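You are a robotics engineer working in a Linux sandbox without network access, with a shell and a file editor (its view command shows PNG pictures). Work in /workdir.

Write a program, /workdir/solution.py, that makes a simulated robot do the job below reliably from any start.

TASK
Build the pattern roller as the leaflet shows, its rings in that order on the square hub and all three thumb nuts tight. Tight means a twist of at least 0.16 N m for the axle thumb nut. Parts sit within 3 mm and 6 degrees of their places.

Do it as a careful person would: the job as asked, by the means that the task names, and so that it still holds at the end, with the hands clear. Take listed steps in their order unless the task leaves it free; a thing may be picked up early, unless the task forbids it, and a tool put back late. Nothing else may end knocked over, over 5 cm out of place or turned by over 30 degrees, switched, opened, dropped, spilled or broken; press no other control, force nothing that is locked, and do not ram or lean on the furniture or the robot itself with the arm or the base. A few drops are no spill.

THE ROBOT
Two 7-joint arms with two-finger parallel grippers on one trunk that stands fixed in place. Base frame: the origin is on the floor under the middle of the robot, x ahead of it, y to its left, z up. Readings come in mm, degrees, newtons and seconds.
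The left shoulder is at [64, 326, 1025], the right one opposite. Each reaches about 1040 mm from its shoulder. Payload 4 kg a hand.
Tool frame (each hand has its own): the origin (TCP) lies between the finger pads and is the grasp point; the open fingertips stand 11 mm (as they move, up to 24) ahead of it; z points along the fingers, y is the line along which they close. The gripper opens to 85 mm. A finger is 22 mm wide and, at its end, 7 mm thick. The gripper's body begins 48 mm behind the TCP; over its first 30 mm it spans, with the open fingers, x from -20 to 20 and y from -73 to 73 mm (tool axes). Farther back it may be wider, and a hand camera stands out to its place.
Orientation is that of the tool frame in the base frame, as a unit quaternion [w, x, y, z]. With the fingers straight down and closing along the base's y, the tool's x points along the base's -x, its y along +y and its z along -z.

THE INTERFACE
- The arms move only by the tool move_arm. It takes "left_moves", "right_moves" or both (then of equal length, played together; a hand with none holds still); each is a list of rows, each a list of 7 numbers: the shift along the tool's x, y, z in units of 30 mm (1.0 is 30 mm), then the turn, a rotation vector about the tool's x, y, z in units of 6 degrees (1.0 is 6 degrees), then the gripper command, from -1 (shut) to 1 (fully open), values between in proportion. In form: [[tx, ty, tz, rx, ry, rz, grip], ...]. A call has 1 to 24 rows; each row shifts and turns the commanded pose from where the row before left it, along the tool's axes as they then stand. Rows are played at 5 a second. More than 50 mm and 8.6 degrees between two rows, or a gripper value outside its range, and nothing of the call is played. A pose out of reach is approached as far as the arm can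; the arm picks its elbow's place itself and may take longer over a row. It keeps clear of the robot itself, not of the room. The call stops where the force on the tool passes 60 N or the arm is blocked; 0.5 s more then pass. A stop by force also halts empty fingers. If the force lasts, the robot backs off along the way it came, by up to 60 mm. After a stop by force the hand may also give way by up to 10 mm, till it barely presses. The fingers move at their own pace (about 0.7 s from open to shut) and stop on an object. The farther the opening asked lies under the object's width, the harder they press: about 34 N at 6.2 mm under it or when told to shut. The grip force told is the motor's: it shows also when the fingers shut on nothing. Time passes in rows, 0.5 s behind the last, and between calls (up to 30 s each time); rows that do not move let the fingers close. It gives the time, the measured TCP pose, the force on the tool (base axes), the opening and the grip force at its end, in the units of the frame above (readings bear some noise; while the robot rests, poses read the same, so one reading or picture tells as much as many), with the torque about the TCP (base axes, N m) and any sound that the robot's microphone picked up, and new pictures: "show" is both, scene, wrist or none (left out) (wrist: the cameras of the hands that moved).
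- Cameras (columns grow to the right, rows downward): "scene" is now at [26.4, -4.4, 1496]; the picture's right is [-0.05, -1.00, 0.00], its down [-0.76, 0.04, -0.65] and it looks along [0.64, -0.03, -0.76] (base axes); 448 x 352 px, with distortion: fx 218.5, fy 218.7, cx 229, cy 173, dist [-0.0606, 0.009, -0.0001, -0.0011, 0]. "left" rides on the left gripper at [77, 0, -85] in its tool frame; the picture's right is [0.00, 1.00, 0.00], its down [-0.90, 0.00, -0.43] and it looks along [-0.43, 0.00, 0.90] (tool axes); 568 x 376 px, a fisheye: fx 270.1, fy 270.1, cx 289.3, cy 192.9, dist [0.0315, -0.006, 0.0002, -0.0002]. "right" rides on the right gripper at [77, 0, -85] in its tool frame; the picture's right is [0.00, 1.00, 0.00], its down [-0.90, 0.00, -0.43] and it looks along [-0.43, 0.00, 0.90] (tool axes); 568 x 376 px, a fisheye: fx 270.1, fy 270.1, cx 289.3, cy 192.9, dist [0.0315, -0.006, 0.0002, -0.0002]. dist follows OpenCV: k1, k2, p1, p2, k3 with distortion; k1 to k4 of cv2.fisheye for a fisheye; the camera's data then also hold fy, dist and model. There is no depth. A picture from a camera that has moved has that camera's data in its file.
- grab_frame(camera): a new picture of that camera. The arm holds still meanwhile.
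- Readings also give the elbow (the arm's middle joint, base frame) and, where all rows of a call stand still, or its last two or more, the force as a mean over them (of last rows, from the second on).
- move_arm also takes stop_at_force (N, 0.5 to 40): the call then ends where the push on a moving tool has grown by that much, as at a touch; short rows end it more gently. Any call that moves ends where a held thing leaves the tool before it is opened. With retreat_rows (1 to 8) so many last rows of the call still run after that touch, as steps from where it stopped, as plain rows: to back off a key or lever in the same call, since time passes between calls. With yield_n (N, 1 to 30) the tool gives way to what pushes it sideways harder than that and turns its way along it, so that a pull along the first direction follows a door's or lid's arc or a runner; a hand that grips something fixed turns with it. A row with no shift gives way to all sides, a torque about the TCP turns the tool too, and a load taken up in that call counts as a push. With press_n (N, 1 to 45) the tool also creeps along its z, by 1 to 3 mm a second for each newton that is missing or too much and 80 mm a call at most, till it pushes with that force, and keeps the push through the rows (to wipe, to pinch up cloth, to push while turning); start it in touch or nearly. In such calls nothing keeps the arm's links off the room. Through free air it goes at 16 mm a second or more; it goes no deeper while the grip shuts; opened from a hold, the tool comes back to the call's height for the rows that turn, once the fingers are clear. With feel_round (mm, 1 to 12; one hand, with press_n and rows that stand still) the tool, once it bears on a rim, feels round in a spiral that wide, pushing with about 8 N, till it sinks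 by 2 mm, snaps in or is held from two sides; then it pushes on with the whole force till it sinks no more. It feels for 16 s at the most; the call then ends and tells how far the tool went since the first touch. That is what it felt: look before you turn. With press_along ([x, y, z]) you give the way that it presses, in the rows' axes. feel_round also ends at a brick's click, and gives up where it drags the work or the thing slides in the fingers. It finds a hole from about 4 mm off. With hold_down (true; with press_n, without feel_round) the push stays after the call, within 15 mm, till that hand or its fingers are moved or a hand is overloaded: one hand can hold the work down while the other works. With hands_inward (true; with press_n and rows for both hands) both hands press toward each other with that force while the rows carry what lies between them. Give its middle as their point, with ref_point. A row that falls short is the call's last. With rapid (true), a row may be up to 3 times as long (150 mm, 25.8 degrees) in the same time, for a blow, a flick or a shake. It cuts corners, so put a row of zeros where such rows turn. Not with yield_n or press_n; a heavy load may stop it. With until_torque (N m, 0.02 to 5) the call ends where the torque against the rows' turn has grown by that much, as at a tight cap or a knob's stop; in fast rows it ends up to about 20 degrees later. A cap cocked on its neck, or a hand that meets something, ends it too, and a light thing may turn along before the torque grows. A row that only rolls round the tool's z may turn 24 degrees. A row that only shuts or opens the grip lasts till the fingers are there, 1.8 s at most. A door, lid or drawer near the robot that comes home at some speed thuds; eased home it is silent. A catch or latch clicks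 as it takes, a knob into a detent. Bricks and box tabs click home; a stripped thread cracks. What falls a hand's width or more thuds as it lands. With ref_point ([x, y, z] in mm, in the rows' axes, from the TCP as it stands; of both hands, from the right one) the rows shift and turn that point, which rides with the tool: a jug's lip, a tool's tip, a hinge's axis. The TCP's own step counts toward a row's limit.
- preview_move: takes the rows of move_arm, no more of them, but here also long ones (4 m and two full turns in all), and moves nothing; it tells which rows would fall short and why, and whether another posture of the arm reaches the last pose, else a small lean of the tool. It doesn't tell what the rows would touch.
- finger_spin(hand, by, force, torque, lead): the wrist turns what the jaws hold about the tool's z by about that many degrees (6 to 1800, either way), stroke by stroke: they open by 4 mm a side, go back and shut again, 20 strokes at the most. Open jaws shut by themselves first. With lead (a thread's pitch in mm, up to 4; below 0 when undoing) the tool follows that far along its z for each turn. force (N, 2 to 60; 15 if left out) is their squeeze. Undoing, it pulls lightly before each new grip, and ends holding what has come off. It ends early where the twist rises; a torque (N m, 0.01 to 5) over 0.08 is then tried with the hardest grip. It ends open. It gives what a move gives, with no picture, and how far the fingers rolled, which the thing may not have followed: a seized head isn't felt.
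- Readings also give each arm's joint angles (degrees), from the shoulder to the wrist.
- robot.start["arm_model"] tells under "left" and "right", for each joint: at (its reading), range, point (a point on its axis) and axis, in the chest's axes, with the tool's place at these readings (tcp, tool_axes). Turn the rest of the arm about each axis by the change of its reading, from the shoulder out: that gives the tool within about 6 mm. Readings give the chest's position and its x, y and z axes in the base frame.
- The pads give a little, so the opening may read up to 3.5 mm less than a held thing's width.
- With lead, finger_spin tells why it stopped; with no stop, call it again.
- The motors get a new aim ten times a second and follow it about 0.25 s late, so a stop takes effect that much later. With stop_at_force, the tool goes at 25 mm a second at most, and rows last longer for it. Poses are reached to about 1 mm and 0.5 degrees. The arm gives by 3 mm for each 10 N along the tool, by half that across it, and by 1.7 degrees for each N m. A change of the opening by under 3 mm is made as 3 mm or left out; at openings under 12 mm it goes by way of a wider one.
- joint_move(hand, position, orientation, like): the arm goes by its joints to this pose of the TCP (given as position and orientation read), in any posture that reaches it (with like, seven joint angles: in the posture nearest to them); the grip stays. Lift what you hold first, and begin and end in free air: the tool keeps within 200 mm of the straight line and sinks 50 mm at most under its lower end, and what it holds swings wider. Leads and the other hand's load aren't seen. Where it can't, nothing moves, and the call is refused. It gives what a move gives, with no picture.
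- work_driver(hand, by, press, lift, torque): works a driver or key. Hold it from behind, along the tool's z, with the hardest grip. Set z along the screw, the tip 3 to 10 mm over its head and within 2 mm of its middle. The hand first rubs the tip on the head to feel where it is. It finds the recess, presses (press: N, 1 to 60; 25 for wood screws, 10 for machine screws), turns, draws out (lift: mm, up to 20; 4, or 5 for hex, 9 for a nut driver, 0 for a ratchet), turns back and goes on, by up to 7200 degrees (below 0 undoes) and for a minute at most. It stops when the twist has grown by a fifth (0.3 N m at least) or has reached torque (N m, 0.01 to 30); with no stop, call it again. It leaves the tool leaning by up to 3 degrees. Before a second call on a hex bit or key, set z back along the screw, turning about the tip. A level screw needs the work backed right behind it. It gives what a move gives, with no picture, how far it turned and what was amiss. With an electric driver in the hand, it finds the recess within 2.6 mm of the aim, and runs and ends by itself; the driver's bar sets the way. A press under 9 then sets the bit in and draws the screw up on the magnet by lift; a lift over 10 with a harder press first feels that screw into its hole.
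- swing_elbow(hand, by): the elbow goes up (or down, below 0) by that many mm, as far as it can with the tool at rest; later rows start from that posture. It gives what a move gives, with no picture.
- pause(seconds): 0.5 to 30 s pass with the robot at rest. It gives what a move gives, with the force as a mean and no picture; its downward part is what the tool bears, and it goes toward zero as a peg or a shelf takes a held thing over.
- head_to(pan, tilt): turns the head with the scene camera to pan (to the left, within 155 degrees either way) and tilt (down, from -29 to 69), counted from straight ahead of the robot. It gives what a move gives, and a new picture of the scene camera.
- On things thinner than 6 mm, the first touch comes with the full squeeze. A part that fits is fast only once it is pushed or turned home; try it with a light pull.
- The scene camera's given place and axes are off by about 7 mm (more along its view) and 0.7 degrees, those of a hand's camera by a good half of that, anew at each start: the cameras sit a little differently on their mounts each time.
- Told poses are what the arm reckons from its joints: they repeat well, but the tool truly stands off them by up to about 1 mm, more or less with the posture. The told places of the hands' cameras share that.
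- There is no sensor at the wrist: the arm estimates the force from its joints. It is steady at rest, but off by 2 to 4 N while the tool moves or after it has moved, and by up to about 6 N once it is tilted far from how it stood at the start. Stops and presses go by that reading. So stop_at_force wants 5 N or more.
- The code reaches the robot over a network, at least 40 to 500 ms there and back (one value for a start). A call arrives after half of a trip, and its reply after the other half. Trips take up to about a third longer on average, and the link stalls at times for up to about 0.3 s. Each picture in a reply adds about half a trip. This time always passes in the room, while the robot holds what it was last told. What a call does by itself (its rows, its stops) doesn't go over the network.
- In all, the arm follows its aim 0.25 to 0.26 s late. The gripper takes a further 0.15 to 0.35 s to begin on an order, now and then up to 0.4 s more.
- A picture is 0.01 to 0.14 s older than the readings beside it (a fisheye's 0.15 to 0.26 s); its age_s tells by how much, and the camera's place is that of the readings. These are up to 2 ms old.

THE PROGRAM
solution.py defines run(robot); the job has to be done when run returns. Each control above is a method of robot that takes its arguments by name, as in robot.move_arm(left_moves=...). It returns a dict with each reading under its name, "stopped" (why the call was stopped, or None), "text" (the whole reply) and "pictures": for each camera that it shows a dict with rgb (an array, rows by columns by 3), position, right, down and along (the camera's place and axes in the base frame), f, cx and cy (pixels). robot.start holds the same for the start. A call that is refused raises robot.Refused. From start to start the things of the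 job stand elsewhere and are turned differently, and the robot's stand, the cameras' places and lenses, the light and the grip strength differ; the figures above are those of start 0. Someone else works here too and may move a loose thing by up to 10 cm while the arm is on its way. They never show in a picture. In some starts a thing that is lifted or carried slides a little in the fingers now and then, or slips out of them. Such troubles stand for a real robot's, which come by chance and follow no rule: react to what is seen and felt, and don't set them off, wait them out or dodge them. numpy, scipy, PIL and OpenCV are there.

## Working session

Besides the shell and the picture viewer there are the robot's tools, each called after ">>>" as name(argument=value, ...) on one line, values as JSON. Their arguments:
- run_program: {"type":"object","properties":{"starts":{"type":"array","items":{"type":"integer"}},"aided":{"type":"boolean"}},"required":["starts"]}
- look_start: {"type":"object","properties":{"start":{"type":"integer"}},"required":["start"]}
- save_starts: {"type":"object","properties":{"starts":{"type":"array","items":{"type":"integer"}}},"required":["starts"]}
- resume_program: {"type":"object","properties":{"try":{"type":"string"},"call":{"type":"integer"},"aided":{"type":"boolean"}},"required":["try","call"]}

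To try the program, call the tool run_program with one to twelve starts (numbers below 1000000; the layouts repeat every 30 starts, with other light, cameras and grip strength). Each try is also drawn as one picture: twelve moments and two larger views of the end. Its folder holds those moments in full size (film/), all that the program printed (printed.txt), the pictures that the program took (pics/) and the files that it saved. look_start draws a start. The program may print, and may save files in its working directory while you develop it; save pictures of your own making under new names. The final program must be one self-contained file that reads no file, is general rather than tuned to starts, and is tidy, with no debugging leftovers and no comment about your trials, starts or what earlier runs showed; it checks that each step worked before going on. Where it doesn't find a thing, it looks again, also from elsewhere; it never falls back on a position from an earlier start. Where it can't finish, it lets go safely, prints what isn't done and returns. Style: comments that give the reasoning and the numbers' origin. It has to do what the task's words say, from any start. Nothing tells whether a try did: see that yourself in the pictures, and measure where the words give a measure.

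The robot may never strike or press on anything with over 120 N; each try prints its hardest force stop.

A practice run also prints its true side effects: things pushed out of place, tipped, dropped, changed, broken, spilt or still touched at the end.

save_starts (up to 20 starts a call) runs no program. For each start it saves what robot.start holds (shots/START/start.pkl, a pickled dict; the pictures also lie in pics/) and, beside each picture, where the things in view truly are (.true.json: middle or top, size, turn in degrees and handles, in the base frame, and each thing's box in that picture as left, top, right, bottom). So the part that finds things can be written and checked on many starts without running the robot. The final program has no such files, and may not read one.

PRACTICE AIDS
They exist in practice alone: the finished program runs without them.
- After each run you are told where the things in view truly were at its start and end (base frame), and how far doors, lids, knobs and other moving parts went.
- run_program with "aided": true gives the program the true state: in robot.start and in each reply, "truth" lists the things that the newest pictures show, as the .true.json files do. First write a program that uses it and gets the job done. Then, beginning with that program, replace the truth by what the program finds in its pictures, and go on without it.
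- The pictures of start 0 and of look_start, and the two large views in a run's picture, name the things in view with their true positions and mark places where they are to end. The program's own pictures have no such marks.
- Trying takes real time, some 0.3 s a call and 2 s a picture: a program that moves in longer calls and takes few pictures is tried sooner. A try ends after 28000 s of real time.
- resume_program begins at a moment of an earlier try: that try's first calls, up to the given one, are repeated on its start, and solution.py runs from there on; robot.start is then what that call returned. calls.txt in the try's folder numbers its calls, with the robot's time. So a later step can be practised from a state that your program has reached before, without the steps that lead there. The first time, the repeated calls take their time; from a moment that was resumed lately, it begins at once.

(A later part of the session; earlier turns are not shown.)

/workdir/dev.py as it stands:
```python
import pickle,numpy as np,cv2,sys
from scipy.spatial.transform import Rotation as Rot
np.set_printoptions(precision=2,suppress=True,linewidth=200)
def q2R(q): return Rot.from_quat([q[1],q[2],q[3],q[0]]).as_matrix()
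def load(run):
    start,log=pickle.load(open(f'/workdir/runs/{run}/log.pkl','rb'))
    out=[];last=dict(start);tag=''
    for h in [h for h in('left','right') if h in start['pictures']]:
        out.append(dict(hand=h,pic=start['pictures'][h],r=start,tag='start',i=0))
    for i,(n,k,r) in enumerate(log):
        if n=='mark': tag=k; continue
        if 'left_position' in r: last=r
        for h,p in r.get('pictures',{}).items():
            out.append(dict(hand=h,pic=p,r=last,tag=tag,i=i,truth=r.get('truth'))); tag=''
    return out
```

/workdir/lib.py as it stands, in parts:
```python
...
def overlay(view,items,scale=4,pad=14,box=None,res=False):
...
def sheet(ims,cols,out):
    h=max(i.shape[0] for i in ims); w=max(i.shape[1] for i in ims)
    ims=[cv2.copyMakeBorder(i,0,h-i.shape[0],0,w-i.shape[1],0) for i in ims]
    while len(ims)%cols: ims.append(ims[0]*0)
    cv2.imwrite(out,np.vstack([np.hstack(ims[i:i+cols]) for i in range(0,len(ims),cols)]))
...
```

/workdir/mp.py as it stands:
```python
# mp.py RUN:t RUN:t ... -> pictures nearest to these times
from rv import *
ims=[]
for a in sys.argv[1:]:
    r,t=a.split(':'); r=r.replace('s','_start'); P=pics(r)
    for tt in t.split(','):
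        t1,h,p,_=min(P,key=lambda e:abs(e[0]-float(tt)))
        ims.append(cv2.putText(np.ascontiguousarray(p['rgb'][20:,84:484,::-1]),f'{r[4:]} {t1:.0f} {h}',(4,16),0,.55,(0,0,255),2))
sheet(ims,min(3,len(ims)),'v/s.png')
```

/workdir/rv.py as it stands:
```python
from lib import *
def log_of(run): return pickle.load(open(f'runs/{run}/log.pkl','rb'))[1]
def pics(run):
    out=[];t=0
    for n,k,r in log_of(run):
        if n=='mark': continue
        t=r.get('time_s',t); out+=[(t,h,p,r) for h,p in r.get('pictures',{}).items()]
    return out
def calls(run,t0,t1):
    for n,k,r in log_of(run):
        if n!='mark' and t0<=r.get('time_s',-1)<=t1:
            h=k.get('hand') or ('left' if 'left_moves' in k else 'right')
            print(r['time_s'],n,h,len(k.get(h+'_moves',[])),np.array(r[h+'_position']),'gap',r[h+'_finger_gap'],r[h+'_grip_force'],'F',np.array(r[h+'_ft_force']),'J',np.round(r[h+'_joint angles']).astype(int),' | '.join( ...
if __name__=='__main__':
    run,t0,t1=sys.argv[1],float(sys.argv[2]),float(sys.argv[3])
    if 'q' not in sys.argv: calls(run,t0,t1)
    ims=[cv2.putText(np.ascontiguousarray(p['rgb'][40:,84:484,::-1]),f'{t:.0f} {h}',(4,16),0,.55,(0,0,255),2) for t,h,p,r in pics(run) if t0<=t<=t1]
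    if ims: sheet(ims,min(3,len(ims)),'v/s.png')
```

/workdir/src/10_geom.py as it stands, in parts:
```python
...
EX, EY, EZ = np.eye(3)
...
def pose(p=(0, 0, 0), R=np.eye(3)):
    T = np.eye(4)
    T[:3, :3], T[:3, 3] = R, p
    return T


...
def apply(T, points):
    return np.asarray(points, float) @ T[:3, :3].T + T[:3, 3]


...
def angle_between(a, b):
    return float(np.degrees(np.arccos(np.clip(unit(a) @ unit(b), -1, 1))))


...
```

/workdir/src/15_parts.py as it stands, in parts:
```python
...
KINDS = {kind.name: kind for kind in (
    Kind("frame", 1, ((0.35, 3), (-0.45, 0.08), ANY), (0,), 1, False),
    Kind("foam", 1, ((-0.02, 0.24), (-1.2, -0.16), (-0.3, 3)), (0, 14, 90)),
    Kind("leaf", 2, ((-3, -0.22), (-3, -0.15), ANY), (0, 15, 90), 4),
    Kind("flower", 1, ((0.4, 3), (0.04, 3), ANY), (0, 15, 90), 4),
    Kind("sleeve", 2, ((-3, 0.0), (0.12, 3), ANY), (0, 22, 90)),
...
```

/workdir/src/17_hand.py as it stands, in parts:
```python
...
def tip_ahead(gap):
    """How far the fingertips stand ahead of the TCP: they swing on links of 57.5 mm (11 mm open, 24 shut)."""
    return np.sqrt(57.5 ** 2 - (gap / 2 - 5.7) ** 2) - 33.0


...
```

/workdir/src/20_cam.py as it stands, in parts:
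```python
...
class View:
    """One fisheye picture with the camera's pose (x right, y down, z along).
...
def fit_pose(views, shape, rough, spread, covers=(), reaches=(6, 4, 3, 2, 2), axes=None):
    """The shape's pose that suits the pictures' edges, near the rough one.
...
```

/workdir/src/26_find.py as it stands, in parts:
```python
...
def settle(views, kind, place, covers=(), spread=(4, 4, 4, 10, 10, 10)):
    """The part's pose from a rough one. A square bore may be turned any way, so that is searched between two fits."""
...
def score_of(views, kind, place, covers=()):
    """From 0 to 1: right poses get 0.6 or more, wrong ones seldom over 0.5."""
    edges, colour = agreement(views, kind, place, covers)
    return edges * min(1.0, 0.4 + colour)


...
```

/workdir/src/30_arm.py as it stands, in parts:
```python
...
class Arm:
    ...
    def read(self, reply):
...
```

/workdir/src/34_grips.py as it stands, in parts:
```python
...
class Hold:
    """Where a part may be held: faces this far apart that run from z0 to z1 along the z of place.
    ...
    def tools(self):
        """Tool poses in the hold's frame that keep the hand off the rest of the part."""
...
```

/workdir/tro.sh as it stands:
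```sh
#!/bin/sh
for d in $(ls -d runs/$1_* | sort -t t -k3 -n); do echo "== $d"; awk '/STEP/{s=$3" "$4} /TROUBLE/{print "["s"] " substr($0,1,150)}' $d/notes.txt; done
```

```bash
cd /workdir
for a in "9 240 250" "9 330 339" "29 150 159" "29 242 250" "0 302 311"; do set -- $a; echo == $a; python3 rv.py 024_start$1 $2 $3 | sed 's/; the commanded.*//; s/J \[[^]]*\]//; s/(left hand)//' | cut -c1-170; done; python3 - <<'E'
from lib import *
for z0,z1 in ((36,80),(44,62),(40,56)):
    h=Hold('foam',55,z0,z1); T=h.tools[::24]
    print(z0,z1,[(round(np.degrees(np.arctan2(t[2,0],-t[2,2]))),round(apply(t,[0,0,tip_ahead(55)])[2])) for t in T if t[2,2]<0 and -1<np.degrees(np.arctan2(t[2,0],-t[2,2]))<50])
E
```

```text
== 9 240 250
241.4 move_arm left 4 [747.7 351.6 829.7] gap 66.4 0.0 F [ 0.7 -0.3  3.7]  
243.4 move_arm left 1 [747.9 351.6 830.4] gap 52.4 0.3 F [-0.5  0.2  3. ]  
244.1 move_arm left 2 [748.6 351.6 837.9] gap 51.5 1.1 F [ 0.1 -0.1  2.8]  stopped in row 1 : the held thing left the tool
245.0 move_arm left 1 [748.7 351.6 837.9] gap 51.5 0.7 F [ 1.  -0.4  1.9]  
246.6 move_arm left 3 [747.8 351.8 855.5] gap 51.5 0.9 F [ 0.5 -0.6  2.6]  
248.9 move_arm left 6 [748.5 351.9 829.9] gap 51.5 0.6 F [-1.  -0.2  3.8]  
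== 9 330 339
330.2 move_arm left 4 [749.5 352.4 822.3] gap 66.4 0.0 F [ 0.9 -0.2  2.8]  
332.2 move_arm left 1 [749.2 353.3 821.9] gap 52.9 0.6 F [-0.1  0.   2.9]  
333.8 move_arm left 2 [749.3 352.3 841.7] gap 51.2 1.1 F [-0.1  0.   3.2]  stopped in row 2 : the held thing left the tool
334.7 move_arm left 1 [749.3 352.3 842.2] gap 48.4 1.2 F [ 0.2 -0.9  2.6]  
336.3 move_arm left 3 [749.  352.4 846.4] gap 48.7 0.9 F [-0.1  0.2  2.4]  
337.7 move_arm left 6 [749.8 352.2 841.4] gap 48.4 0.7 F [-0.8  0.   1.5]  stopped in row 2 : the force on the tool changed by as much as was asked
== 29 150 159
151.1 move_arm left 4 [824.9 408.8 826.7] gap 66.0 0.0 F [0.9 0.  0.5]  
152.5 move_arm left 1 [824.7 409.  827.9] gap 49.7 0.6 F [-1.5 -1.4  1.3]  
153.2 move_arm left 2 [825.1 407.9 841.2] gap 49.7 0.7 F [-0.9 -1.4 -2.7]  stopped in row 2 : the held thing left the tool
154.0 move_arm left 1 [825.  408.2 840.9] gap 49.7 1.3 F [-1.1 -2.1 -1.1]  
155.4 move_arm left 3 [824.2 408.4 853. ] gap 49.1 0.6 F [ 0.  -1.6 -2.3]  
157.5 move_arm left 6 [825.1 409.4 827.3] gap 49.7 1.1 F [ 0.  -0.7  1.9]  
158.9 move_arm left 1 [825.  409.4 827.2] gap 66.4 0.1 F [-0.4 -0.7  1.1]  
== 29 242 250
243.2 move_arm left 4 [824.1 408.8 818.4] gap 66.4 0.0 F [-1.2 -1.4  0.7]  
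244.3 move_arm left 1 [824.3 408.7 819.8] gap 46.8 1.9 F [-0.8 -1.9  2. ]  
246.0 move_arm left 2 [824.6 408.8 836.6] gap 50.1 0.4 F [-1.3 -2.5 -0.4]  stopped in row 2 : the held thing left the tool
247.6 move_arm left 1 [824.7 408.7 838.6] gap 39.6 9.9 F [-2.7 -1.9  3.8]  
249.6 move_arm left 1 [825.1 408.8 838.2] gap 57.6 0.1 F [-1.9 -4.8 -1.3]  
== 0 302 311
302.2 move_arm left 4 [663.1  36.2 833.7] gap 66.1 0.1 F [-1.8 -0.6  0.3]  
304.3 move_arm left 1 [663.3  36.5 835.1] gap 49.6 0.1 F [-1.7 -0.4  0.2]  
304.9 move_arm left 2 [662.9  36.6 841.8] gap 51.6 0.4 F [-2.8 -0.7 -2. ]  stopped in row 1 : the held thing left the tool
305.8 move_arm left 1 [662.8  36.8 842.1] gap 51.6 0.2 F [-1.9 -0.8 -2. ]  
308.3 move_arm left 8 [663.6  36.1 860.8] gap 51.6 0.6 F [-0.9  0.7  0.2]  
310.5 move_arm left 6 [663.9  36.3 833.1] gap 51.9 0.9 F [-1.2  0.   1.1]  
36 80 [(0, 38), (0, 45), (0, 53), (0, 60), (12, 39), (12, 46), (12, 54), (12, 61), (24, 42), (24, 49), (24, 57), (24, 64), (35, 43), (35, 51), (35, 58), (35, 66), (45, 45), (45, 52), (45, 60), (45, 67)]
44 62 [(0, 46), (0, 49), (0, 51), (0, 54), (12, 47), (12, 50), (12, 52), (12, 55), (24, 50), (24, 52), (24, 55), (24, 58), (35, 51), (35, 54), (35, 57), (35, 59), (45, 53), (45, 55), (45, 58), (45, 61)]
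40 56 [(0, 42), (0, 44), (0, 47), (0, 49), (12, 43), (12, 45), (12, 48), (12, 50), (24, 46), (24, 48), (24, 50), (24, 53), (35, 47), (35, 50), (35, 52), (35, 54), (45, 49), (45, 51), (45, 53), (45, 56)]
```

```bash
cd /workdir && ./tro.sh 021 | grep -v "foam on" | cut -c1-140; for s in 25; do grep -v look runs/021_start$s/notes.txt | cut -c1-170 | head -24; done; grep -B1 -A6 "STEP 1 " runs/021_start13/notes.txt | cut -c1-150
```

```text
== runs/021_start0
[8 foam] 395 TROUBLE the left arm was stopped: stopped in row 2 (left hand): the held thing left the tool; the commanded pose is now the mea
[8 foam] 397 TROUBLE the left arm was stopped: stopped in row 3 (left hand): the held thing left the tool; the commanded pose is now the mea
[8 foam] 476 TROUBLE the left arm was stopped: stopped in row 2 (left hand): the held thing left the tool; the commanded pose is now the mea
[8 foam] 561 TROUBLE the left arm was stopped: stopped in row 2 (left hand): the held thing left the tool; the commanded pose is now the mea
[8 foam] 646 TROUBLE the left arm was stopped: stopped in row 2 (left hand): the held thing left the tool; the commanded pose is now the mea
== runs/021_start2
[8 foam] 412 TROUBLE the frame is no longer where it was
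[8 foam] 511 TROUBLE the frame is no longer where it was
[8 foam] 602 TROUBLE the foam sits askew in the fingers
[8 foam] 710 TROUBLE the frame is no longer where it was
== runs/021_start3
[0 sleeve] 128 TROUBLE the sleeve is no longer where it was
[1 bush] 304 TROUBLE there is no room to grip the bush
[8 foam] 602 TROUBLE the frame is no longer where it was
[8 foam] 700 TROUBLE the frame is no longer where it was
[8 foam] 795 TROUBLE the foam sits askew in the fingers
[8 foam] 890 TROUBLE the foam sits askew in the fingers
[8 foam] 981 TROUBLE the foam sits askew in the fingers
== runs/021_start5
[1 bush] 216 TROUBLE the bush isn't seen at its seat
[1 bush] 336 TROUBLE there is no room to grip the bush
[2 hub] 536 TROUBLE the hub doesn't go down its post
[2 hub] 542 TROUBLE the left arm fell short
[8 foam] 814 TROUBLE the left arm was stopped: stopped in row 4 (left hand): the held thing left the tool; the commanded pose is now the mea
[8 foam] 897 TROUBLE the fingers didn't get round the foam
[8 foam] 992 TROUBLE the fingers didn't get round the foam
[8 foam] 1071 TROUBLE there is no room to grip the foam
[8 foam] 1170 TROUBLE the left arm was stopped: stopped in row 2 (left hand): the held thing left the tool; the commanded pose is now the me
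== runs/021_start8
[1 bush] 218 TROUBLE the bush is no longer where it was
[8 foam] 553 TROUBLE the foam sits askew in the fingers
[8 foam] 648 TROUBLE the left arm was stopped: stopped in row 2 (left hand): the held thing left the tool; the commanded pose is now the mea
[8 foam] 746 TROUBLE the foam sits askew in the fingers
[8 foam] 849 TROUBLE the foam sits askew in the fingers
[8 foam] 951 TROUBLE the foam sits askew in the fingers
== runs/021_start9
[8 foam] 423 TROUBLE the left arm was stopped: stopped in row 2 (left hand): the held thing left the tool; the commanded pose is now the mea
[8 foam] 509 TROUBLE the foam sits askew in the fingers
[8 foam] 607 TROUBLE the foam sits askew in the fingers
[8 foam] 696 TROUBLE the foam sits askew in the fingers
[8 foam] 792 TROUBLE the foam sits askew in the fingers
== runs/021_start13
[1 bush] 195 TROUBLE the left arm was stopped: stopped in row 18 (left hand): the held thing left the tool; the commanded pose is now the me
[1 bush] 240 TROUBLE there is no room to grip the bush
[1 bush] 408 TROUBLE there is no room to grip the bush
[1 bush] 536 TROUBLE there is no room to grip the bush
[1 bush] 653 TROUBLE there is no room to grip the bush
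== runs/021_start14
[6 spacer] 348 TROUBLE the spacer doesn't keep still
[14 nut] 746 TROUBLE the fingers didn't get round the nut
== runs/021_start19
[3 leaf] 257 TROUBLE the leaf is no longer where it was
[8 foam] 501 TROUBLE the foam sits askew in the fingers
[8 foam] 595 TROUBLE the foam sits askew in the fingers
[8 foam] 683 TROUBLE the foam sits askew in the fingers
[8 foam] 776 TROUBLE the foam sits askew in the fingers
[8 foam] 868 TROUBLE the foam sits askew in the fingers
== runs/021_start25
[0 sleeve] 154 TROUBLE the sleeve sits askew in the fingers
[0 sleeve] 162 TROUBLE it found no way there; nothing moved
[0 sleeve] 166 TROUBLE it found no way there; nothing moved
[0 sleeve] 170 TROUBLE it found no way there; nothing moved
[0 sleeve] 175 TROUBLE it found no way there; nothing moved
== runs/021_start26
[] 109 TROUBLE the frame has slipped out of the fingers
[0 sleeve] 233 TROUBLE the right arm was stopped: stopped in row 10 (right hand): the held thing left the tool; the commanded pose is now th
[8 foam] 585 TROUBLE the frame is no longer where it was
== runs/021_start29
[8 foam] 394 TROUBLE the foam sits askew in the fingers
[8 foam] 482 TROUBLE the foam sits askew in the fingers
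[8 foam] 575 TROUBLE the foam sits askew in the fingers
[8 foam] 672 TROUBLE the foam sits askew in the fingers
[8 foam] 762 TROUBLE the foam sits askew in the fingers
59 stock 0.67 foa52 lea87 lea78 flo73 sle74 sle68 pla82 han66 nut72 nut71 nut65 spa75 spa70 bus75 bus67 hub74
59  plan frame right cost 2.5 at [ 704. -149.  803.] tilt 0 pick az116/l-15 put az-30/l-15
110   grip short 0.7 gap 12.0 41.3N F[0.1 1.3 5. ] 
120   hand s0.78 [ 0.6 -0.3 -0.6] [0.1 0.5 0.3]
122   down [-0.3  0.1 -0.3] F[-1.   1.1 -0.8] 
125 STEP 0 sleeve on the tie post at 5 mm
125  plan sleeve right cost 0.4 at [ 679. -536.  766.] tilt 0 pick az-54/l35 put az60/l35
136   grip short 0.3 gap 24.0 41.4N F[-1.4 -1.4  4.7] 
145   hand s0.47 [-1.7 -0.2  0.5] [-0.1 20.2  0. ]
145   frame s0.74 [-0.5  0.7 -0.5] 59.6
154   lower h9.5/5 off[0. 0.] F[-0.3  1.4  4.3] stopped in row 1
154   hand s0.20 [-0.7 -0.1 -9.7] [-0.   0.8  0. ]
154 TROUBLE the sleeve sits askew in the fingers
162 TROUBLE it found no way there; nothing moved
166 TROUBLE it found no way there; nothing moved
170 TROUBLE it found no way there; nothing moved
175 TROUBLE it found no way there; nothing moved
^^^^^^^^^^^^^^^^^^^^^^^^^^^^^^^^^^^^^^^^^^^^^^^^^^^^^^^^^^^^^
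  File "solution.py", line 1021, in travel
    self.park()
    ~~~~~~~~~^^
  File "solution.py", line 1033, in park
    self.jump(home)
    ~~~~~~~~~^^^^^^
156   confirm 0.93 dz 0.3 yaw 0.0
156 STEP 1 bush on the foam axle at 5 mm
156  plan bush left cost 2.2 at [532. 198. 758.] tilt 0 pick az-58/l35 put az-116/l35
174   look bush s0.58 moved 0.7 11.6
174  plan bush left cost 2.1 at [532. 198. 761.] tilt 12 pick az-55/l25s-6 put az-114/l35
176   look bush s0.56 moved 1.2 7.0
179   look bush s0.52 moved 1.5 8.2
179  plan bush left cost 2.1 at [533. 199. 762.] tilt 15 pick az-22/l20 put az-117/l35
```

```bash
cd /workdir && python3 rv.py 021_start25 130 176 | sed 's/; the commanded.*//' | cut -c1-170; sed -n '/STEP 1 /,$p' runs/021_start13/notes.txt | head -40 | cut -c1-170; rm v/s.png; python3 mp.py 021s25:133,145,154 021s13:174,179,186
```

```text
132.3 move_arm right 8 [ 674.  -529.1  827.4] gap 37.6 0.1 F [-0.1  1.2  4.1] J [  11   49   24   97   54   17 -102] 
134.9 move_arm right 4 [ 674.4 -528.7  792.9] gap 37.6 0.1 F [-1.4 -1.3  4.3] J [  16   54   31   98   55   11 -108] 
136.5 move_arm right 1 [ 674.4 -528.7  793. ] gap 24.0 41.4 F [-1.4 -1.4  4.7] J [  16   54   31   98   55   11 -108] 
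137.6 move_arm right 2 [ 674.5 -529.3  811.9] gap 24.0 41.5 F [ 1.  -0.7  2. ] J [  14   52   28   98   56   14 -107] 
143.6 move_arm right 24 [ 559.9 -104.4  920.1] gap 24.0 41.7 F [-0.8  0.7  1.2] J [ 48  38  59 109 100 -62 -70] 
144.6 move_arm right 1 [ 559.9 -104.4  920.3] gap 24.0 41.4 F [-0.8  0.7  1.2] J [ 48  38  59 109 100 -62 -70] 
146.2 move_arm right 3 [ 561.1 -104.1  918.2] gap 24.0 41.5 F [-1.4  1.4  2.8] J [ 55  45  65  92 122 -69 -97] 
154.1 move_arm right 19 [ 560.4 -103.8  795.1] gap 24.0 42.0 F [-0.3  1.4  4.3] J [ 52  55  57  99 109 -58 -86] stopped in row 18 (right hand): the force on the tool chan
155.7 move_arm left 1 [545.6 329.8 968.5] gap 85.1 0.1 F [-0.2 -1.7  0.1] J [  45   16   56  119  139  -26 -141] 
156.6 move_arm right 1 [ 560.5 -103.7  795.1] gap 24.0 42.1 F [-0.2  1.6  3.8] J [ 52  55  57  99 109 -58 -86] 
159.1 move_arm right 4 [ 560.6 -103.4  928.6] gap 24.0 42.0 F [-1.1  3.3  1.4] J [ 56  44  66  91 123 -70 -99] 
161.8 move_arm right 8 [ 546.2 -329.9  967.3] gap 24.0 41.8 F [-1.3  1.7  2.5] J [  60   34   89  119  112  -48 -117] 
163.1 move_arm left 1 [545.6 329.8 968.5] gap 85.1 0.3 F [ 1.1 -0.3  2.1] J [  45   16   56  119  139  -26 -141] 
164.2 move_arm right 1 [ 546.4 -329.4  967. ] gap 24.0 41.7 F [-0.3  3.5  2.1] J [  60   34   89  119  112  -48 -117] 
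166.1 move_arm right 1 [ 544.9 -330.   967. ] gap 24.0 41.8 F [0.7 3.  3.1] J [  60   34   89  119  112  -48 -116] 
167.4 move_arm left 1 [545.6 329.8 968.5] gap 85.1 0.2 F [ 1.1 -0.1  2.1] J [  45   16   56  119  139  -26 -141] 
168.4 move_arm right 1 [ 545. -330.  967.] gap 24.0 41.9 F [0.7 3.  3.1] J [  60   34   89  119  112  -48 -116] 
170.4 move_arm right 1 [ 545.8 -330.8  968.4] gap 24.0 41.4 F [-1.4  1.8  2.4] J [  60   35   90  119  113  -49 -118] 
171.7 move_arm left 1 [545.6 329.7 968.5] gap 85.1 0.0 F [ 1.1 -0.3  2.1] J [  45   16   56  119  139  -26 -141] 
172.7 move_arm right 1 [ 545.9 -330.6  968.3] gap 24.0 42.1 F [-1.4  1.9  2.4] J [  60   35   89  119  113  -49 -117] 
174.6 move_arm right 1 [ 546.  -329.4  968.3] gap 24.0 41.5 F [0.  1.  2.4] J [  60   35   90  119  112  -49 -117] 
156 STEP 1 bush on the foam axle at 5 mm
156  plan bush left cost 2.2 at [532. 198. 758.] tilt 0 pick az-58/l35 put az-116/l35
174   look bush s0.58 moved 0.7 11.6
174  plan bush left cost 2.1 at [532. 198. 761.] tilt 12 pick az-55/l25s-6 put az-114/l35
176   look bush s0.56 moved 1.2 7.0
179   look bush s0.52 moved 1.5 8.2
179  plan bush left cost 2.1 at [533. 199. 762.] tilt 15 pick az-22/l20 put az-117/l35
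182   look bush s0.58 moved 1.0 2.2
185   look bush s0.53 moved 3.6 2.9
189   grip short 0.5 gap 17.1 37.0N F[-1.3 -0.9  0.7] 
195 TROUBLE the left arm was stopped: stopped in row 18 (left hand): the held thing left the tool; the commanded pose is now the measured one
240 stock 0.73 foa74 lea89 lea88 flo79 sle71 pla82 nut80 nut78 nut73 spa92 spa81 bus78 hub76 han68 bus67
240 TROUBLE there is no room to grip the bush
311 stock 0.80 foa84 lea91 lea89 flo81 sle73 pla82 nut81 nut80 nut72 spa87 spa75 bus71 hub78 han72 bus68
311  plan bush left cost 6.0 at [568.  84. 759.] tilt 180 pick az-114/l55 put az85/l-13s14
334   look bush s0.87 moved 0.7 5.7
337   look bush s0.87 moved 0.9 3.6
341   grip short 0.7 gap 26.4 36.7N F[ 0.3 -1.5  1.7] 
352   hand s0.79 [ 1.9  1.  -0.4] [-0.2 -9.8  0. ]
354   down [0.  0.2 0.7] F[-1.3 -1.6  5.1] 
357  plan bush left cost 3.7 at [565. 210. 760.] tilt 111 pick az-90/l-39 put az45/l-39
366   look bush s0.83 moved 5.3 13.8
366  plan bush left cost 4.2 at [569. 214. 761.] tilt 124 pick az-94/l-4 put az-0/l9
369   look bush s0.87 moved 2.6 8.7
369  plan bush left cost 4.2 at [569. 212. 760.] tilt 115 pick az-94/l5 put az0/l9
371   look bush s0.88 moved 1.2 0.8
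374   look bush s0.85 moved 1.8 0.3
378   grip short 1.0 gap 26.0 36.4N F[ 0.  -1.9  2.6] 
384   hand s0.91 [-0.5  0.7  2.2] [-0.4 -0.5 -0. ]
386   down [ 0.3 -0.5 -0.7] F[-0.5 -1.3  1.2] 
389  plan bush left cost 3.5 at [565. 209. 760.] tilt 111 pick az-0/l9 put az-0/l9
393   look bush s0.86 moved 1.4 4.1
395   look bush s0.90 moved 0.9 0.5
399   grip short 0.2 gap 26.0 36.4N F[-0.9 -1.5  1.2] 
403   hand s0.94 [0.  0.3 0.5] [-0.1 -1.5 -0. ]
405   down [0.4 0.2 0.4] F[-1.2 -0.3  4.4] 
408 TROUBLE there is no room to grip the bush
460 stock 0.75 foa69 lea83 lea87 flo75 sle74 pla82 nut76 nut77 nut71 spa89 spa75 hub73 han69 bus81 bus68
460  plan bush left cost 3.5 at [567. 210. 760.] tilt 115 pick az-0/l5 put az-0/l9
485   look bush s0.85 moved 0.6 0.6
```

View /workdir/v/s.png

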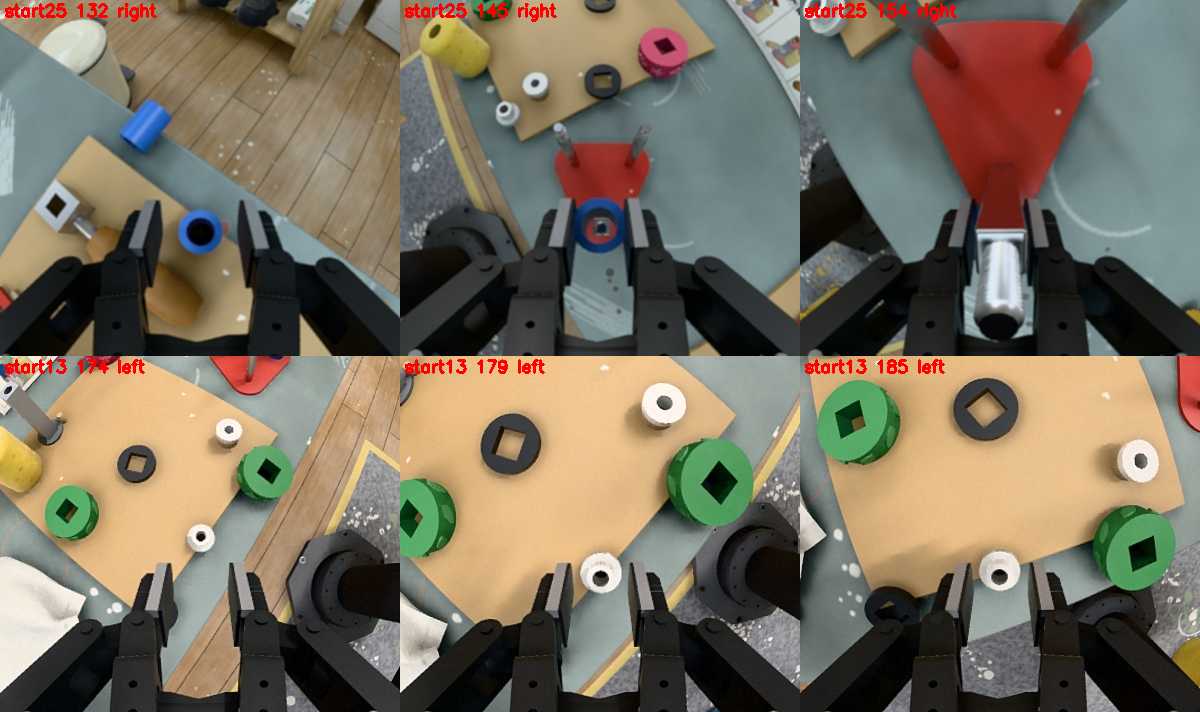

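```bash
cd /workdir && python3 - <<'E'
import glob,re,collections,numpy as np
S=collections.defaultdict(list)
for d in sorted(glob.glob('runs/021_*')):
    kind=None
    for l in open(d+'/notes.txt'):
        m=re.search(r'plan (\w+) ',l)
        if m: kind=m[1]; pl=l.split('tilt')[1].strip()
        m=re.match(r'(\d+)\s+hand s([\d.]+) \[(.*)\] \[(.*)\]',l)
        if m and kind!='foam':
            t=np.array(m[3].split(),float); r=np.array(m[4].split(),float); s=float(m[2]); S[kind].append(s)
            if s<.55 or np.abs(t).max()>3 or np.abs(r).max()>5: print(d[9:],m[1],kind,s,t,r,pl)
for k,v in S.items(): print(k,len(v),np.percentile(v,[0,10,50,100]).round(2))
E
```

```text
start0 267 spacer 0.78 [-0.3  1.  -1.2] [0.2 0.3 6. ] 0 pick az-5/l35 put az-31/l35
start0 324 spacer 0.75 [ 0.4  0.5 -1.6] [ 0.2 -1.   6. ] 0 pick az-80/l24 put az-10/l24
start13 113 frame 0.76 [-0.1 -0.5 -4. ] [-0.7 -0.   0.2] 0 pick az62/l12 put az150/l12
start13 352 bush 0.79 [ 1.9  1.  -0.4] [-0.2 -9.8  0. ] 180 pick az-114/l55 put az85/l-13s14
start14 430 spacer 0.81 [ 0.3  1.3 -4. ] [ 0.3 -0.5  0.5] 0 pick az-16/l35 put az-29/l35
start19 214 hub 0.72 [-3.2 -0.5 -0.4] [ 0.5 -2.7 -0. ] 95 pick az-9/l40 put az-45/l40
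start25 145 sleeve 0.47 [-1.7 -0.2  0.5] [-0.1 20.2  0. ] 0 pick az-54/l35 put az60/l35
start25 154 sleeve 0.2 [-0.7 -0.1 -9.7] [-0.   0.8  0. ] 0 pick az-54/l35 put az60/l35
start26 869 nut 0.63 [ 0.9  0.5 -4.1] [ 0.1 -1.2  0. ] 0 pick az-1/l24 put az55/l24
start26 918 nut 0.63 [-0.2  0.1 -5.8] [  0. -10.   0.] 42 pick az62/l62s-19 put az18/l24
start29 174 bush 0.55 [-0.2  0.8 -4.7] [ 0.2  1.7 -0.1] 6 pick az32/l47 put az-103/l45
start8 120 frame 0.79 [-1.5  0.9 -5.2] [-0.8  0.  -0.4] 0 pick az-49/l55 put az105/l55
start9 180 bush 0.5 [-0.9  0.2 -4.5] [ 0.1  0.7 -0. ] 12 pick az-29/l33 put az-105/l45
start9 184 bush 0.57 [1.  0.2 0.2] [  0. -11.  -0.] 12 pick az-29/l33 put az-105/l45
frame 14 [0.72 0.77 0.82 0.92]
sleeve 17 [0.2  0.6  0.88 0.95]
bush 30 [0.5  0.58 0.82 0.95]
hub 16 [0.58 0.73 0.84 0.93]
leaf 32 [0.65 0.68 0.74 0.94]
spacer 22 [0.68 0.74 0.81 0.93]
flower 13 [0.68 0.69 0.73 0.99]
handle 3 [0.67 0.67 0.68 0.75]
plate 3 [0.82 0.83 0.88 0.93]
nut 17 [0.61 0.62 0.65 0.75]
```

```bash
cd /workdir && for s in 3 5; do echo == $s; sed -n '/STEP 1 /,/STEP 3 /p' runs/021_start$s/notes.txt | sed 's/; the commanded.*//' | grep -v "lower h.*off\[[-1 0]*[0-9.]* *[-0-9.]*\] .*stopped" | cut -c1-150; done
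```

```text
== 3
230 STEP 1 bush on the foam axle at 5 mm
230  plan bush left cost 4.7 at [568. 132. 760.] tilt 170 pick az-72/l54 put az-60/l-5
254   look bush s0.74 moved 1.9 6.7
257   look bush s0.80 moved 1.1 3.2
260   grip short 0.6 gap 26.0 39.5N F[-0.3 -0.6  0. ] 
265   hand s0.84 [-0.8 -0.1  1.2] [ 0.  -1.2 -0. ]
268   down [ 0.3  0.1 -0.9] F[ 0.8 -0.5  0.1] 
270  plan bush left cost 3.5 at [520.  60. 752.] tilt 111 pick az-60/l-5 put az-60/l-5
273   look bush s0.76 moved 1.5 4.5
276   look bush s0.79 moved 2.3 1.3
279   grip short 0.6 gap 26.0 39.3N F[0.  1.3 1. ] 
282   hand s0.85 [ 1.5 -0.2  0.3] [ 0.  -0.2 -0. ]
284   down [ 0.1  0.4 -0.7] F[ 0.1 -0.3  2.3] 
287  plan bush left cost 3.5 at [520.  60. 752.] tilt 111 pick az-60/l-5 put az-60/l-5
290   look bush s0.78 moved 1.3 3.9
293   look bush s0.81 moved 2.3 1.1
296   grip short 1.0 gap 26.0 38.7N F[-0.5  0.7 -0.2] 
299   hand s0.87 [ 1.6 -0.5  0. ] [ 0.1 -0.4 -0. ]
302   down [ 0.3  0.2 -0.9] F[-0.8  1.3  2.8] 
304 TROUBLE there is no room to grip the bush
348 stock 0.78 foa72 lea87 lea84 flo78 sle76 pla76 nut81 nut79 nut70 spa77 hub83 spa69 bus77 han67 bus67
348  plan bush left cost 1.6 at [575. 174. 759.] tilt 0 pick az-48/l45 put az-110/l45
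373   look bush s0.74 moved 0.6 0.9
376   look bush s0.66 moved 0.4 1.1
379   grip short 0.5 gap 17.7 38.9N F[ 0.2  1.3 -0.5] 
384   hand s0.79 [ 0.8 -0.  -0.1] [0.  0.4 0. ]
384   frame s0.82 [-0.6  1.1 -0. ] 60.6
398   frame s0.79 [ 0.6 -0.1  0.7] 60.8
398   confirm 0.58 dz 0.3 yaw 0.0
398 STEP 2 hub on the ring axle at 5 mm
398  plan hub left cost 0.3 at [783. 267. 798.] tilt 0 pick az-45/l35 put az-29/l35
402   look hub s0.95 moved 0.8 0.4
404   look hub s0.86 moved 0.3 0.3
408   grip short 0.8 gap 20.1 39.2N F[ 0.   0.6 -1.7] 
414   hand s0.87 [-0.  -0.4  0.9] [ 0.2 -0.   0. ]
414   frame s0.76 [0.6 0.6 0. ] 61.0
428   frame s0.85 [-0.3 -0.   0. ] 60.6
428   confirm 0.92 dz 1.4 yaw 0.0
428 STEP 3 leaf on the ring axle at 9 mm
== 5
181 STEP 1 bush on the foam axle at 5 mm
181  plan bush left cost 2.2 at [550. 255. 759.] tilt 0 pick az43/l45 put az-107/l45
187   look bush s0.70 moved 1.0 0.8
189   look bush s0.66 moved 1.7 0.5
193   grip short 1.1 gap 16.5 38.9N F[ 3.   0.6 -1. ] 
202   hand s0.68 [1.3 0.  0.7] [-0.  -0.3 -0. ]
202   frame s0.76 [-0.   3.5 -0. ] 61.0
211   lower h6.5/5 off[0. 0.] F[-1.7 -0.6  6.1] 
216   frame s0.82 [ 0.2 -0.5 -0. ] 61.0
216   confirm 0.32 dz 0.6 yaw 0.0
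216 TROUBLE the bush isn't seen at its seat
256 stock 0.65 foa75 lea91 lea84 flo89 sle73 pla77 han69 nut78 nut75 nut69 spa90 spa74 bus69 hub71
256  plan bush left cost 7.5 at [567. 180. 759.] tilt 180 pick az121/l35 put az90/l-34
278   look bush s0.86 moved 1.4 2.7
280   look bush s0.85 moved 3.0 3.0
284   grip short 0.4 gap 26.9 38.9N F[ 2.2 -0.2  1.3] 
289   hand s0.79 [-0.1  0.7 -0.1] [-0.2 -0.   0. ]
291   down [ 0.7 -0.2  0.4] F[ 0.4 -0.9  1.8] 
293  plan bush left cost 3.5 at [596. 255. 760.] tilt 111 pick az-90/l-39 put az-45/l-39
302   look bush s0.83 moved 1.5 11.1
302  plan bush left cost 4.0 at [597. 255. 761.] tilt 122 pick az-88/l-2 put az-15/l9
305   look bush s0.84 moved 1.8 6.2
307   look bush s0.81 moved 0.3 1.9
310   grip short 0.4 gap 26.0 39.5N F[ 2.  -1.7  0.8] 
316   hand s0.95 [-0.4 -0.4  1.2] [ 0.1 -1.1  0. ]
318   down [ 0.4  0.1 -0. ] F[ 0.  -0.5  1. ] 
320  plan bush left cost 3.4 at [551. 255. 760.] tilt 111 pick az-15/l9 put az-15/l9
324   look bush s0.83 moved 1.5 4.3
326   look bush s0.79 moved 0.8 0.5
329   grip short 0.6 gap 26.0 38.8N F[ 1.5 -0.8 -0.5] 
332   hand s0.85 [-0.6 -0.3  0.6] [0.1 0.7 0. ]
334   down [ 0.5 -0.7 -0.2] F[0.7 0.1 1. ] 
336 TROUBLE there is no room to grip the bush
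383 stock 0.70 foa78 lea85 lea82 flo89 sle78 pla78 han68 nut84 nut78 nut70 spa92 spa71 hub77 bus74 bus50
383 STEP 2 hub on the ring axle at 5 mm
383  plan hub left cost 1.7 at [567.  70. 756.] tilt 93 pick az-80/l-38s-22 put az-29/l55
408   look hub s0.86 moved 1.3 0.4
410   look hub s0.86 moved 0.8 0.2
413   grip short 0.7 gap 19.9 38.8N F[ 2.2  0.8 -1.2] 
419   hand s0.89 [-1.6 -0.4  0.6] [ 0.2 -1.2 -0.1]
419   frame s0.85 [-1.2  1.  -0. ] 60.8
429   hand s0.77 [0.  0.  0.3] [-0.   0.4 -0.1]
431   lower h9.1/5 off[0.9 0. ] F[ 0.8  1.  -1.2] stopped in row 5
439   lower h9.2/5 off[-0.9  0. ] F[ 0.2  1.3 -2.4] stopped in row 5
447   lower h9.0/5 off[1.8 0. ] F[-1.2  2.1  7.3] 
450   lower h9.4/5 off[1.6 0.9] F[-1.3  2.3  9.5] 
452   lower h9.0/5 off[0.9 1.6] F[ 0.4  0.1 13. ] 
455   lower h9.1/5 off[0.  1.8] F[ 0.5 -0.1 15. ] 
464   lower h9.3/5 off[-1.8  0. ] F[ 0.   1.4 -0.1] stopped in row 6
466   lower h9.3/5 off[-1.6 -0.9] F[-3.2  2.5  8.1] 
469   lower h9.2/5 off[-0.9 -1.6] F[-4.4  3.7 10.4] 
472   lower h9.2/5 off[-0.  -1.8] F[-4.7  4.3 14.4] 
474   lower h9.0/5 off[ 0.9 -1.6] F[-6.7  4.4 17.5] 
480   hand s0.93 [-0.1  0.2 -0.3] [-0.3  0.2 -0. ]
480   frame s0.83 [0.4 0.9 0.3] 59.0
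489   hand s0.78 [ 0.2 -0.2 -0.2] [0.1 0.2 0.1]
492   lower h8.5/5 off[0.9 0. ] F[-0.2  1.  -1.5] stopped in row 5
500   lower h8.5/5 off[-0.9  0. ] F[ 0.4  0.6 -1.7] stopped in row 5
509   lower h8.4/5 off[1.8 0. ] F[-0.4 -0.2 -1.8] stopped in row 6
511   lower h8.5/5 off[1.6 0.9] F[-3.1  0.7  7.3] 
514   lower h8.5/5 off[0.9 1.6] F[-1.8  1.4  9.7] 
516   lower h8.5/5 off[0.  1.8] F[0.7 1.3 9.9] 
519   lower h8.3/5 off[-0.9  1.6] F[ 2.9  1.  11.1] 
521   lower h8.2/5 off[-1.6  0.9] F[ 2.1  2.4 13.3] 
524   lower h8.1/5 off[-1.8  0. ] F[ 0.   5.9 15.1] 
526   lower h8.3/5 off[-1.6 -0.9] F[-2.2  7.7 18.8] 
528   lower h8.3/5 off[-0.9 -1.6] F[-5.4  5.4 19.8] 
531   lower h8.4/5 off[-0.  -1.8] F[-8.2  4.5 23.5] 
536   lower h8.2/5 off[ 1.6 -0.9] F[-1.2  1.2  7.1] 
536 TROUBLE the hub doesn't go down its post
542 TROUBLE the left arm fell short
547   down [ 0.3  0.1 -1.2] F[ 1.8  0.3 -1.3] 
598 stock 0.66 foa76 lea86 lea83 flo90 sle77 pla79 nut81 nut73 nut71 spa91 spa69 bus74 hub74 han66
598  plan hub left cost 1.6 at [567.  71. 756.] tilt 93 pick az-80/l-38s-22 put az-31/l55
618   look hub s0.88 moved 1.1 0.6
620   look hub s0.86 moved 0.8 0.1
624   grip short 0.9 gap 19.9 38.7N F[ 2.6  1.1 -1.2] 
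630   hand s0.91 [-1.1 -0.5  1.5] [ 0.3 -0.5 -0.1]
630   frame s0.81 [-1.5  0.4  0.4] 59.0
639   hand s0.80 [-0.4  0.1 -0.7] [ 0.   0.2 -0.1]
642   lower h7.7/5 off[0.9 0. ] F[ 1.   0.3 -1.7] stopped in row 6
646   frame s0.80 [ 1.  -0.6  1.4] 58.3
646   confirm 0.83 dz 1.3 yaw 0.4
646 STEP 3 leaf on the ring axle at 9 mm
```

```bash
cd /workdir && cat >> rv.py <<'E'
def state_of(run,t=1e9):
    S=[k for n,k,r in log_of(run) if n=='mark' and k[0]=='state']
    return ([k for k in S if k[2]<=t] or S[:1])[-1][3]
def view_at(run,t):
    t1,h,p,r=min(pics(run),key=lambda e:abs(e[0]-t)); m,w=state_of(run,t)['arms'][h=='right'][:2]
    v=View(p,r[h+'_finger_gap'],m); v.white=w; q=r[h+'_orientation']
    v.tool=pose(r[h+'_position'],Rotation.from_quat([*q[1:],q[0]]).as_matrix()); return v
def truth_of(start):
    import json,glob
    T={}
    for f in glob.glob(f'shots/{start%30}/pics/*.true.json'):
        J=json.load(open(f))
        for t in (J if isinstance(J,list) else J.get('things',J.get('truth',[]))): T[(t['name'],tuple(t['centre']))]=t
    return list(T.values())
E
python3 - <<'E'
from rv import *
for s in range(30): print(s,[(t['centre'],t.get('size')) for t in truth_of(s) if 'bush' in t['name']])
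for s in (3,13,9,29,5):
    print(s,[(apply(p,[0,0,10.5]).round(1),round(angle_between(p[:3,2],EZ))) for n,p in state_of(f'021_start{s}',0)['loose'] if n=='bush'])
print(open('runs/021_start3/notes.txt').read()[:1300])
E
```

```text
0 [([573.0, 280.0, 758.0], [28.0, 28.0, 21.0]), ([552.0, 199.0, 760.0], [28.0, 28.0, 21.0])]
1 [([530.0, 347.0, 756.0], [28.0, 28.0, 21.0]), ([579.0, 277.0, 760.0], [28.0, 28.0, 21.0])]
2 [([640.0, 278.0, 758.0], [28.0, 28.0, 21.0]), ([639.0, 193.0, 760.0], [28.0, 28.0, 21.0])]
3 [([574.0, 174.0, 758.0], [28.0, 28.0, 21.0]), ([567.0, 130.0, 760.0], [28.0, 28.0, 21.0])]
4 [([577.0, 259.0, 758.0], [28.0, 28.0, 21.0]), ([554.0, 196.0, 760.0], [28.0, 28.0, 21.0])]
5 [([550.0, 255.0, 758.0], [28.0, 28.0, 21.0]), ([567.0, 180.0, 760.0], [28.0, 28.0, 21.0])]
6 [([554.0, 264.0, 758.0], [28.0, 28.0, 21.0]), ([581.0, 198.0, 760.0], [28.0, 28.0, 21.0])]
7 [([578.0, 85.0, 758.0], [28.0, 28.0, 21.0]), ([558.0, 131.0, 760.0], [28.0, 28.0, 21.0])]
8 [([525.0, 154.0, 758.0], [28.0, 28.0, 21.0]), ([567.0, 180.0, 760.0], [28.0, 28.0, 21.0])]
9 [([573.0, 229.0, 758.0], [28.0, 28.0, 21.0]), ([567.0, 169.0, 760.0], [28.0, 28.0, 21.0])]
10 [([508.0, 177.0, 754.0], [28.0, 28.0, 21.0]), ([567.0, 180.0, 760.0], [28.0, 28.0, 21.0])]
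11 [([513.0, 328.0, 755.0], [28.0, 28.0, 21.0]), ([567.0, 280.0, 760.0], [28.0, 28.0, 21.0])]
12 [([634.0, 123.0, 754.0], [28.0, 28.0, 21.0]), ([564.0, 184.0, 760.0], [28.0, 28.0, 21.0])]
13 [([532.0, 199.0, 758.0], [28.0, 28.0, 21.0]), ([567.0, 84.0, 760.0], [28.0, 28.0, 21.0])]
14 [([711.0, 225.0, 754.0], [28.0, 28.0, 21.0]), ([549.0, 289.0, 760.0], [28.0, 28.0, 21.0])]
15 [([523.0, 182.0, 758.0], [28.0, 28.0, 21.0]), ([567.0, 130.0, 760.0], [28.0, 28.0, 21.0])]
16 [([811.0, 154.0, 750.0], [28.0, 28.0, 21.0]), ([561.0, 140.0, 760.0], [28.0, 28.0, 21.0])]
17 [([791.0, 355.0, 758.0], [28.0, 28.0, 21.0]), ([588.0, 162.0, 760.0], [28.0, 28.0, 21.0])]
18 [([571.0, 318.0, 758.0], [28.0, 28.0, 21.0]), ([559.0, 275.0, 760.0], [28.0, 28.0, 21.0])]
19 [([574.0, 178.0, 758.0], [28.0, 28.0, 21.0]), ([617.0, 130.0, 760.0], [28.0, 28.0, 21.0])]
20 [([804.0, 284.0, 756.0], [28.0, 28.0, 21.0]), ([566.0, 228.0, 760.0], [28.0, 28.0, 21.0])]
21 [([545.0, 302.0, 758.0], [28.0, 28.0, 21.0]), ([551.0, 184.0, 760.0], [28.0, 28.0, 21.0])]
22 [([647.0, 225.0, 758.0], [28.0, 28.0, 21.0]), ([568.0, 201.0, 760.0], [28.0, 28.0, 21.0])]
23 [([547.0, 283.0, 758.0], [28.0, 28.0, 21.0]), ([567.0, 180.0, 760.0], [28.0, 28.0, 21.0])]
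24 [([671.0, 124.0, 755.0], [28.0, 28.0, 21.0]), ([567.0, 180.0, 760.0], [28.0, 28.0, 21.0])]
25 [([530.0, 60.0, 758.0], [28.0, 28.0, 21.0]), ([574.0, 68.0, 760.0], [28.0, 28.0, 21.0])]
26 [([707.0, 301.0, 758.0], [28.0, 28.0, 21.0]), ([556.0, 185.0, 760.0], [28.0, 28.0, 21.0])]
27 [([510.0, 320.0, 755.0], [28.0, 28.0, 21.0]), ([567.0, 280.0, 760.0], [28.0, 28.0, 21.0])]
28 [([682.0, 262.0, 758.0], [28.0, 28.0, 21.0]), ([567.0, 180.0, 760.0], [28.0, 28.0, 21.0])]
29 [([510.0, 222.0, 750.0], [28.0, 28.0, 21.0]), ([567.0, 280.0, 760.0], [28.0, 28.0, 21.0])]
3 [(array([568.4, 130.3, 759.4]), 173), (array([575. , 173.6, 758.5]), 0)]
13 [(array([531.9, 198.4, 758.5]), 0), (array([567.3,  83.9, 758.5]), 180)]
9 [(array([567.4, 170.1, 758.5]), 180), (array([573.5, 228.7, 761.1]), 12)]
29 [(array([565.5, 279.8, 759.5]), 173), (array([511.1, 221.8, 751.9]), 6)]
5 [(array([567.6, 180.6, 759.3]), 174), (array([550.5, 254.9, 758.5]), 0)]
56 stock 0.74 foa76 lea90 lea82 flo80 sle83 sle79 pla79 han61 nut83 nut75 nut72 spa85 spa75 bus67 bus66 hub90
56  plan frame right cost 1.6 at [669. -53. 802.] tilt 0 pick az50/l12 put az150/l12
99   look frame s0.88 moved 0.5 0.1
101   look frame s0.87 moved 1.0 0.0
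104   grip short 0.3 gap 12.1 38.6N F[-1.7  1.1 -0.5] 
111   hand s0.81 [ 0.9  0.7 -1.1] [-0.4 -0.2  0.1]
113   down [-0.3 -0.2 -1. ] F[ 0.3  0.7 -4.6] 
116 STEP 0 sleeve on the tie post at 5 mm
116  plan sleeve right cost 0.3 at [ 586. -457.  766.] tilt 0 pick az23/l45 put az44/l45
125   look sleeve s0.86 moved 1.3 1.3
128   look sleeve s0.04 moved 1.0 1.4
128 TROUBLE the sleeve is no longer where it was
178 stock 0.73 foa71 lea88 lea87 flo75 sle76 pla76 nut79 nut78 nut70 spa71 hub82 sle79 han68 spa63 bus65 bus64
178  plan sleeve right cost 0.3 at [ 602. -432.  766.] tilt 0 pick az-48/l45 put az46/l45
204   look sleeve s0.81 moved 1.0 1.4
206   look sleeve s0.80 moved 1.0 1.5
210   grip short 0.6 gap 25.7 38.6N F[-0.9 -2.3  0.8] 
216   hand s0.69 [ 1.5  1.7 -0.6] [-0.1 -0.3 -0.1]
216   frame s0.73 [ 0.5 -0.4  0.8] 60.3
226   lower h6.4/5 off[0. 0.] F[-0.4 -0.2 -0.1] stopped in row 2
230   frame s0.74 [1.  0.4 0.6] 60.2
230   confirm 0.92 dz 0.6 yaw 0.0
230 STEP 1 bush on the foam axle at 5 mm
230  plan bush left cos
```

```bash
cd /workdir && cat > e1.py <<'E'
from rv import *
import re
print([(apply(p,[0,0,10.5]).round(1),round(angle_between(p[:3,2],EZ))) for n,p in state_of('021_start3',231)['loose'] if n=='bush'])
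ims=[]; K=KINDS['bush']
for s in (13,9,29,0,2,19,26):
    run=f'021_start{s}'; txt=open(f'runs/{run}/notes.txt').read(); txt=txt[txt.index('STEP 1 '):]; txt=txt[:txt.index('grip short')]
    c=[t['centre'] for t in truth_of(s) if 'bush' in t['name']][0]
    for t in re.findall(r'(\d+)\s+look bush',txt)[-2:]:
        v=view_at(run,float(t)); p0=pose(np.array(c)-[0,0,10])
        flat=fit_pose([v],K.shape,p0,(4,4,.5,0,0,0)); free=settle([v],K,flat,(),(4,4,1.5,4,4,6))
        print(s,t,'flat %.2f'%score_of([v],K,flat),(flat-p0)[:3,3].round(1),'free %.2f'%score_of([v],K,free),round(angle_between(free[:3,2],EZ),1))
        ims.append(overlay(v,[(K.shape,v.back@flat,())],scale=190,pad=8))
sheet(ims,7,'v/s.png')
E
rm v/s.png; python3 e1.py
```

```text
[(array([567.7, 131.5, 759.9]), 170), (array([574.4, 173.8, 759.4]), 173)]
13 182 flat 0.73 [-0.5 -0.4 -0. ] free 0.73 0.8
13 185 flat 0.76 [-0.4 -0.5  0. ] free 0.76 0.6
9 168 flat 0.73 [-0.8  0.7  0. ] free 0.72 1.8
9 171 flat 0.67 [-0.9  0.6  0.1] free 0.68 1.4
29 160 flat 0.75 [-0.7 -0.1  0. ] free 0.75 0.3
29 162 flat 0.93 [-0.5 -0.7 -0. ] free 0.93 0.4
0 165 flat 0.75 [-0.2 -0.7  0. ] free 0.75 0.6
0 167 flat 0.93 [-0.5 -1.   0.1] free 0.93 0.1
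2 176 flat 0.74 [-0.8 -0.4  0. ] free 0.74 1.5
2 178 flat 0.89 [-0.6 -0.9  0. ] free 0.89 0.2
19 170 flat 0.69 [0.6 0.8 0. ] free 0.68 0.7
19 172 flat 0.66 [0.2 0.3 0. ] free 0.66 0.6
26 370 flat 0.86 [-0.4  1.3 -0. ] free 0.86 0.6
26 372 flat 0.92 [-0.7  0.5  0.1] free 0.92 0.3
```

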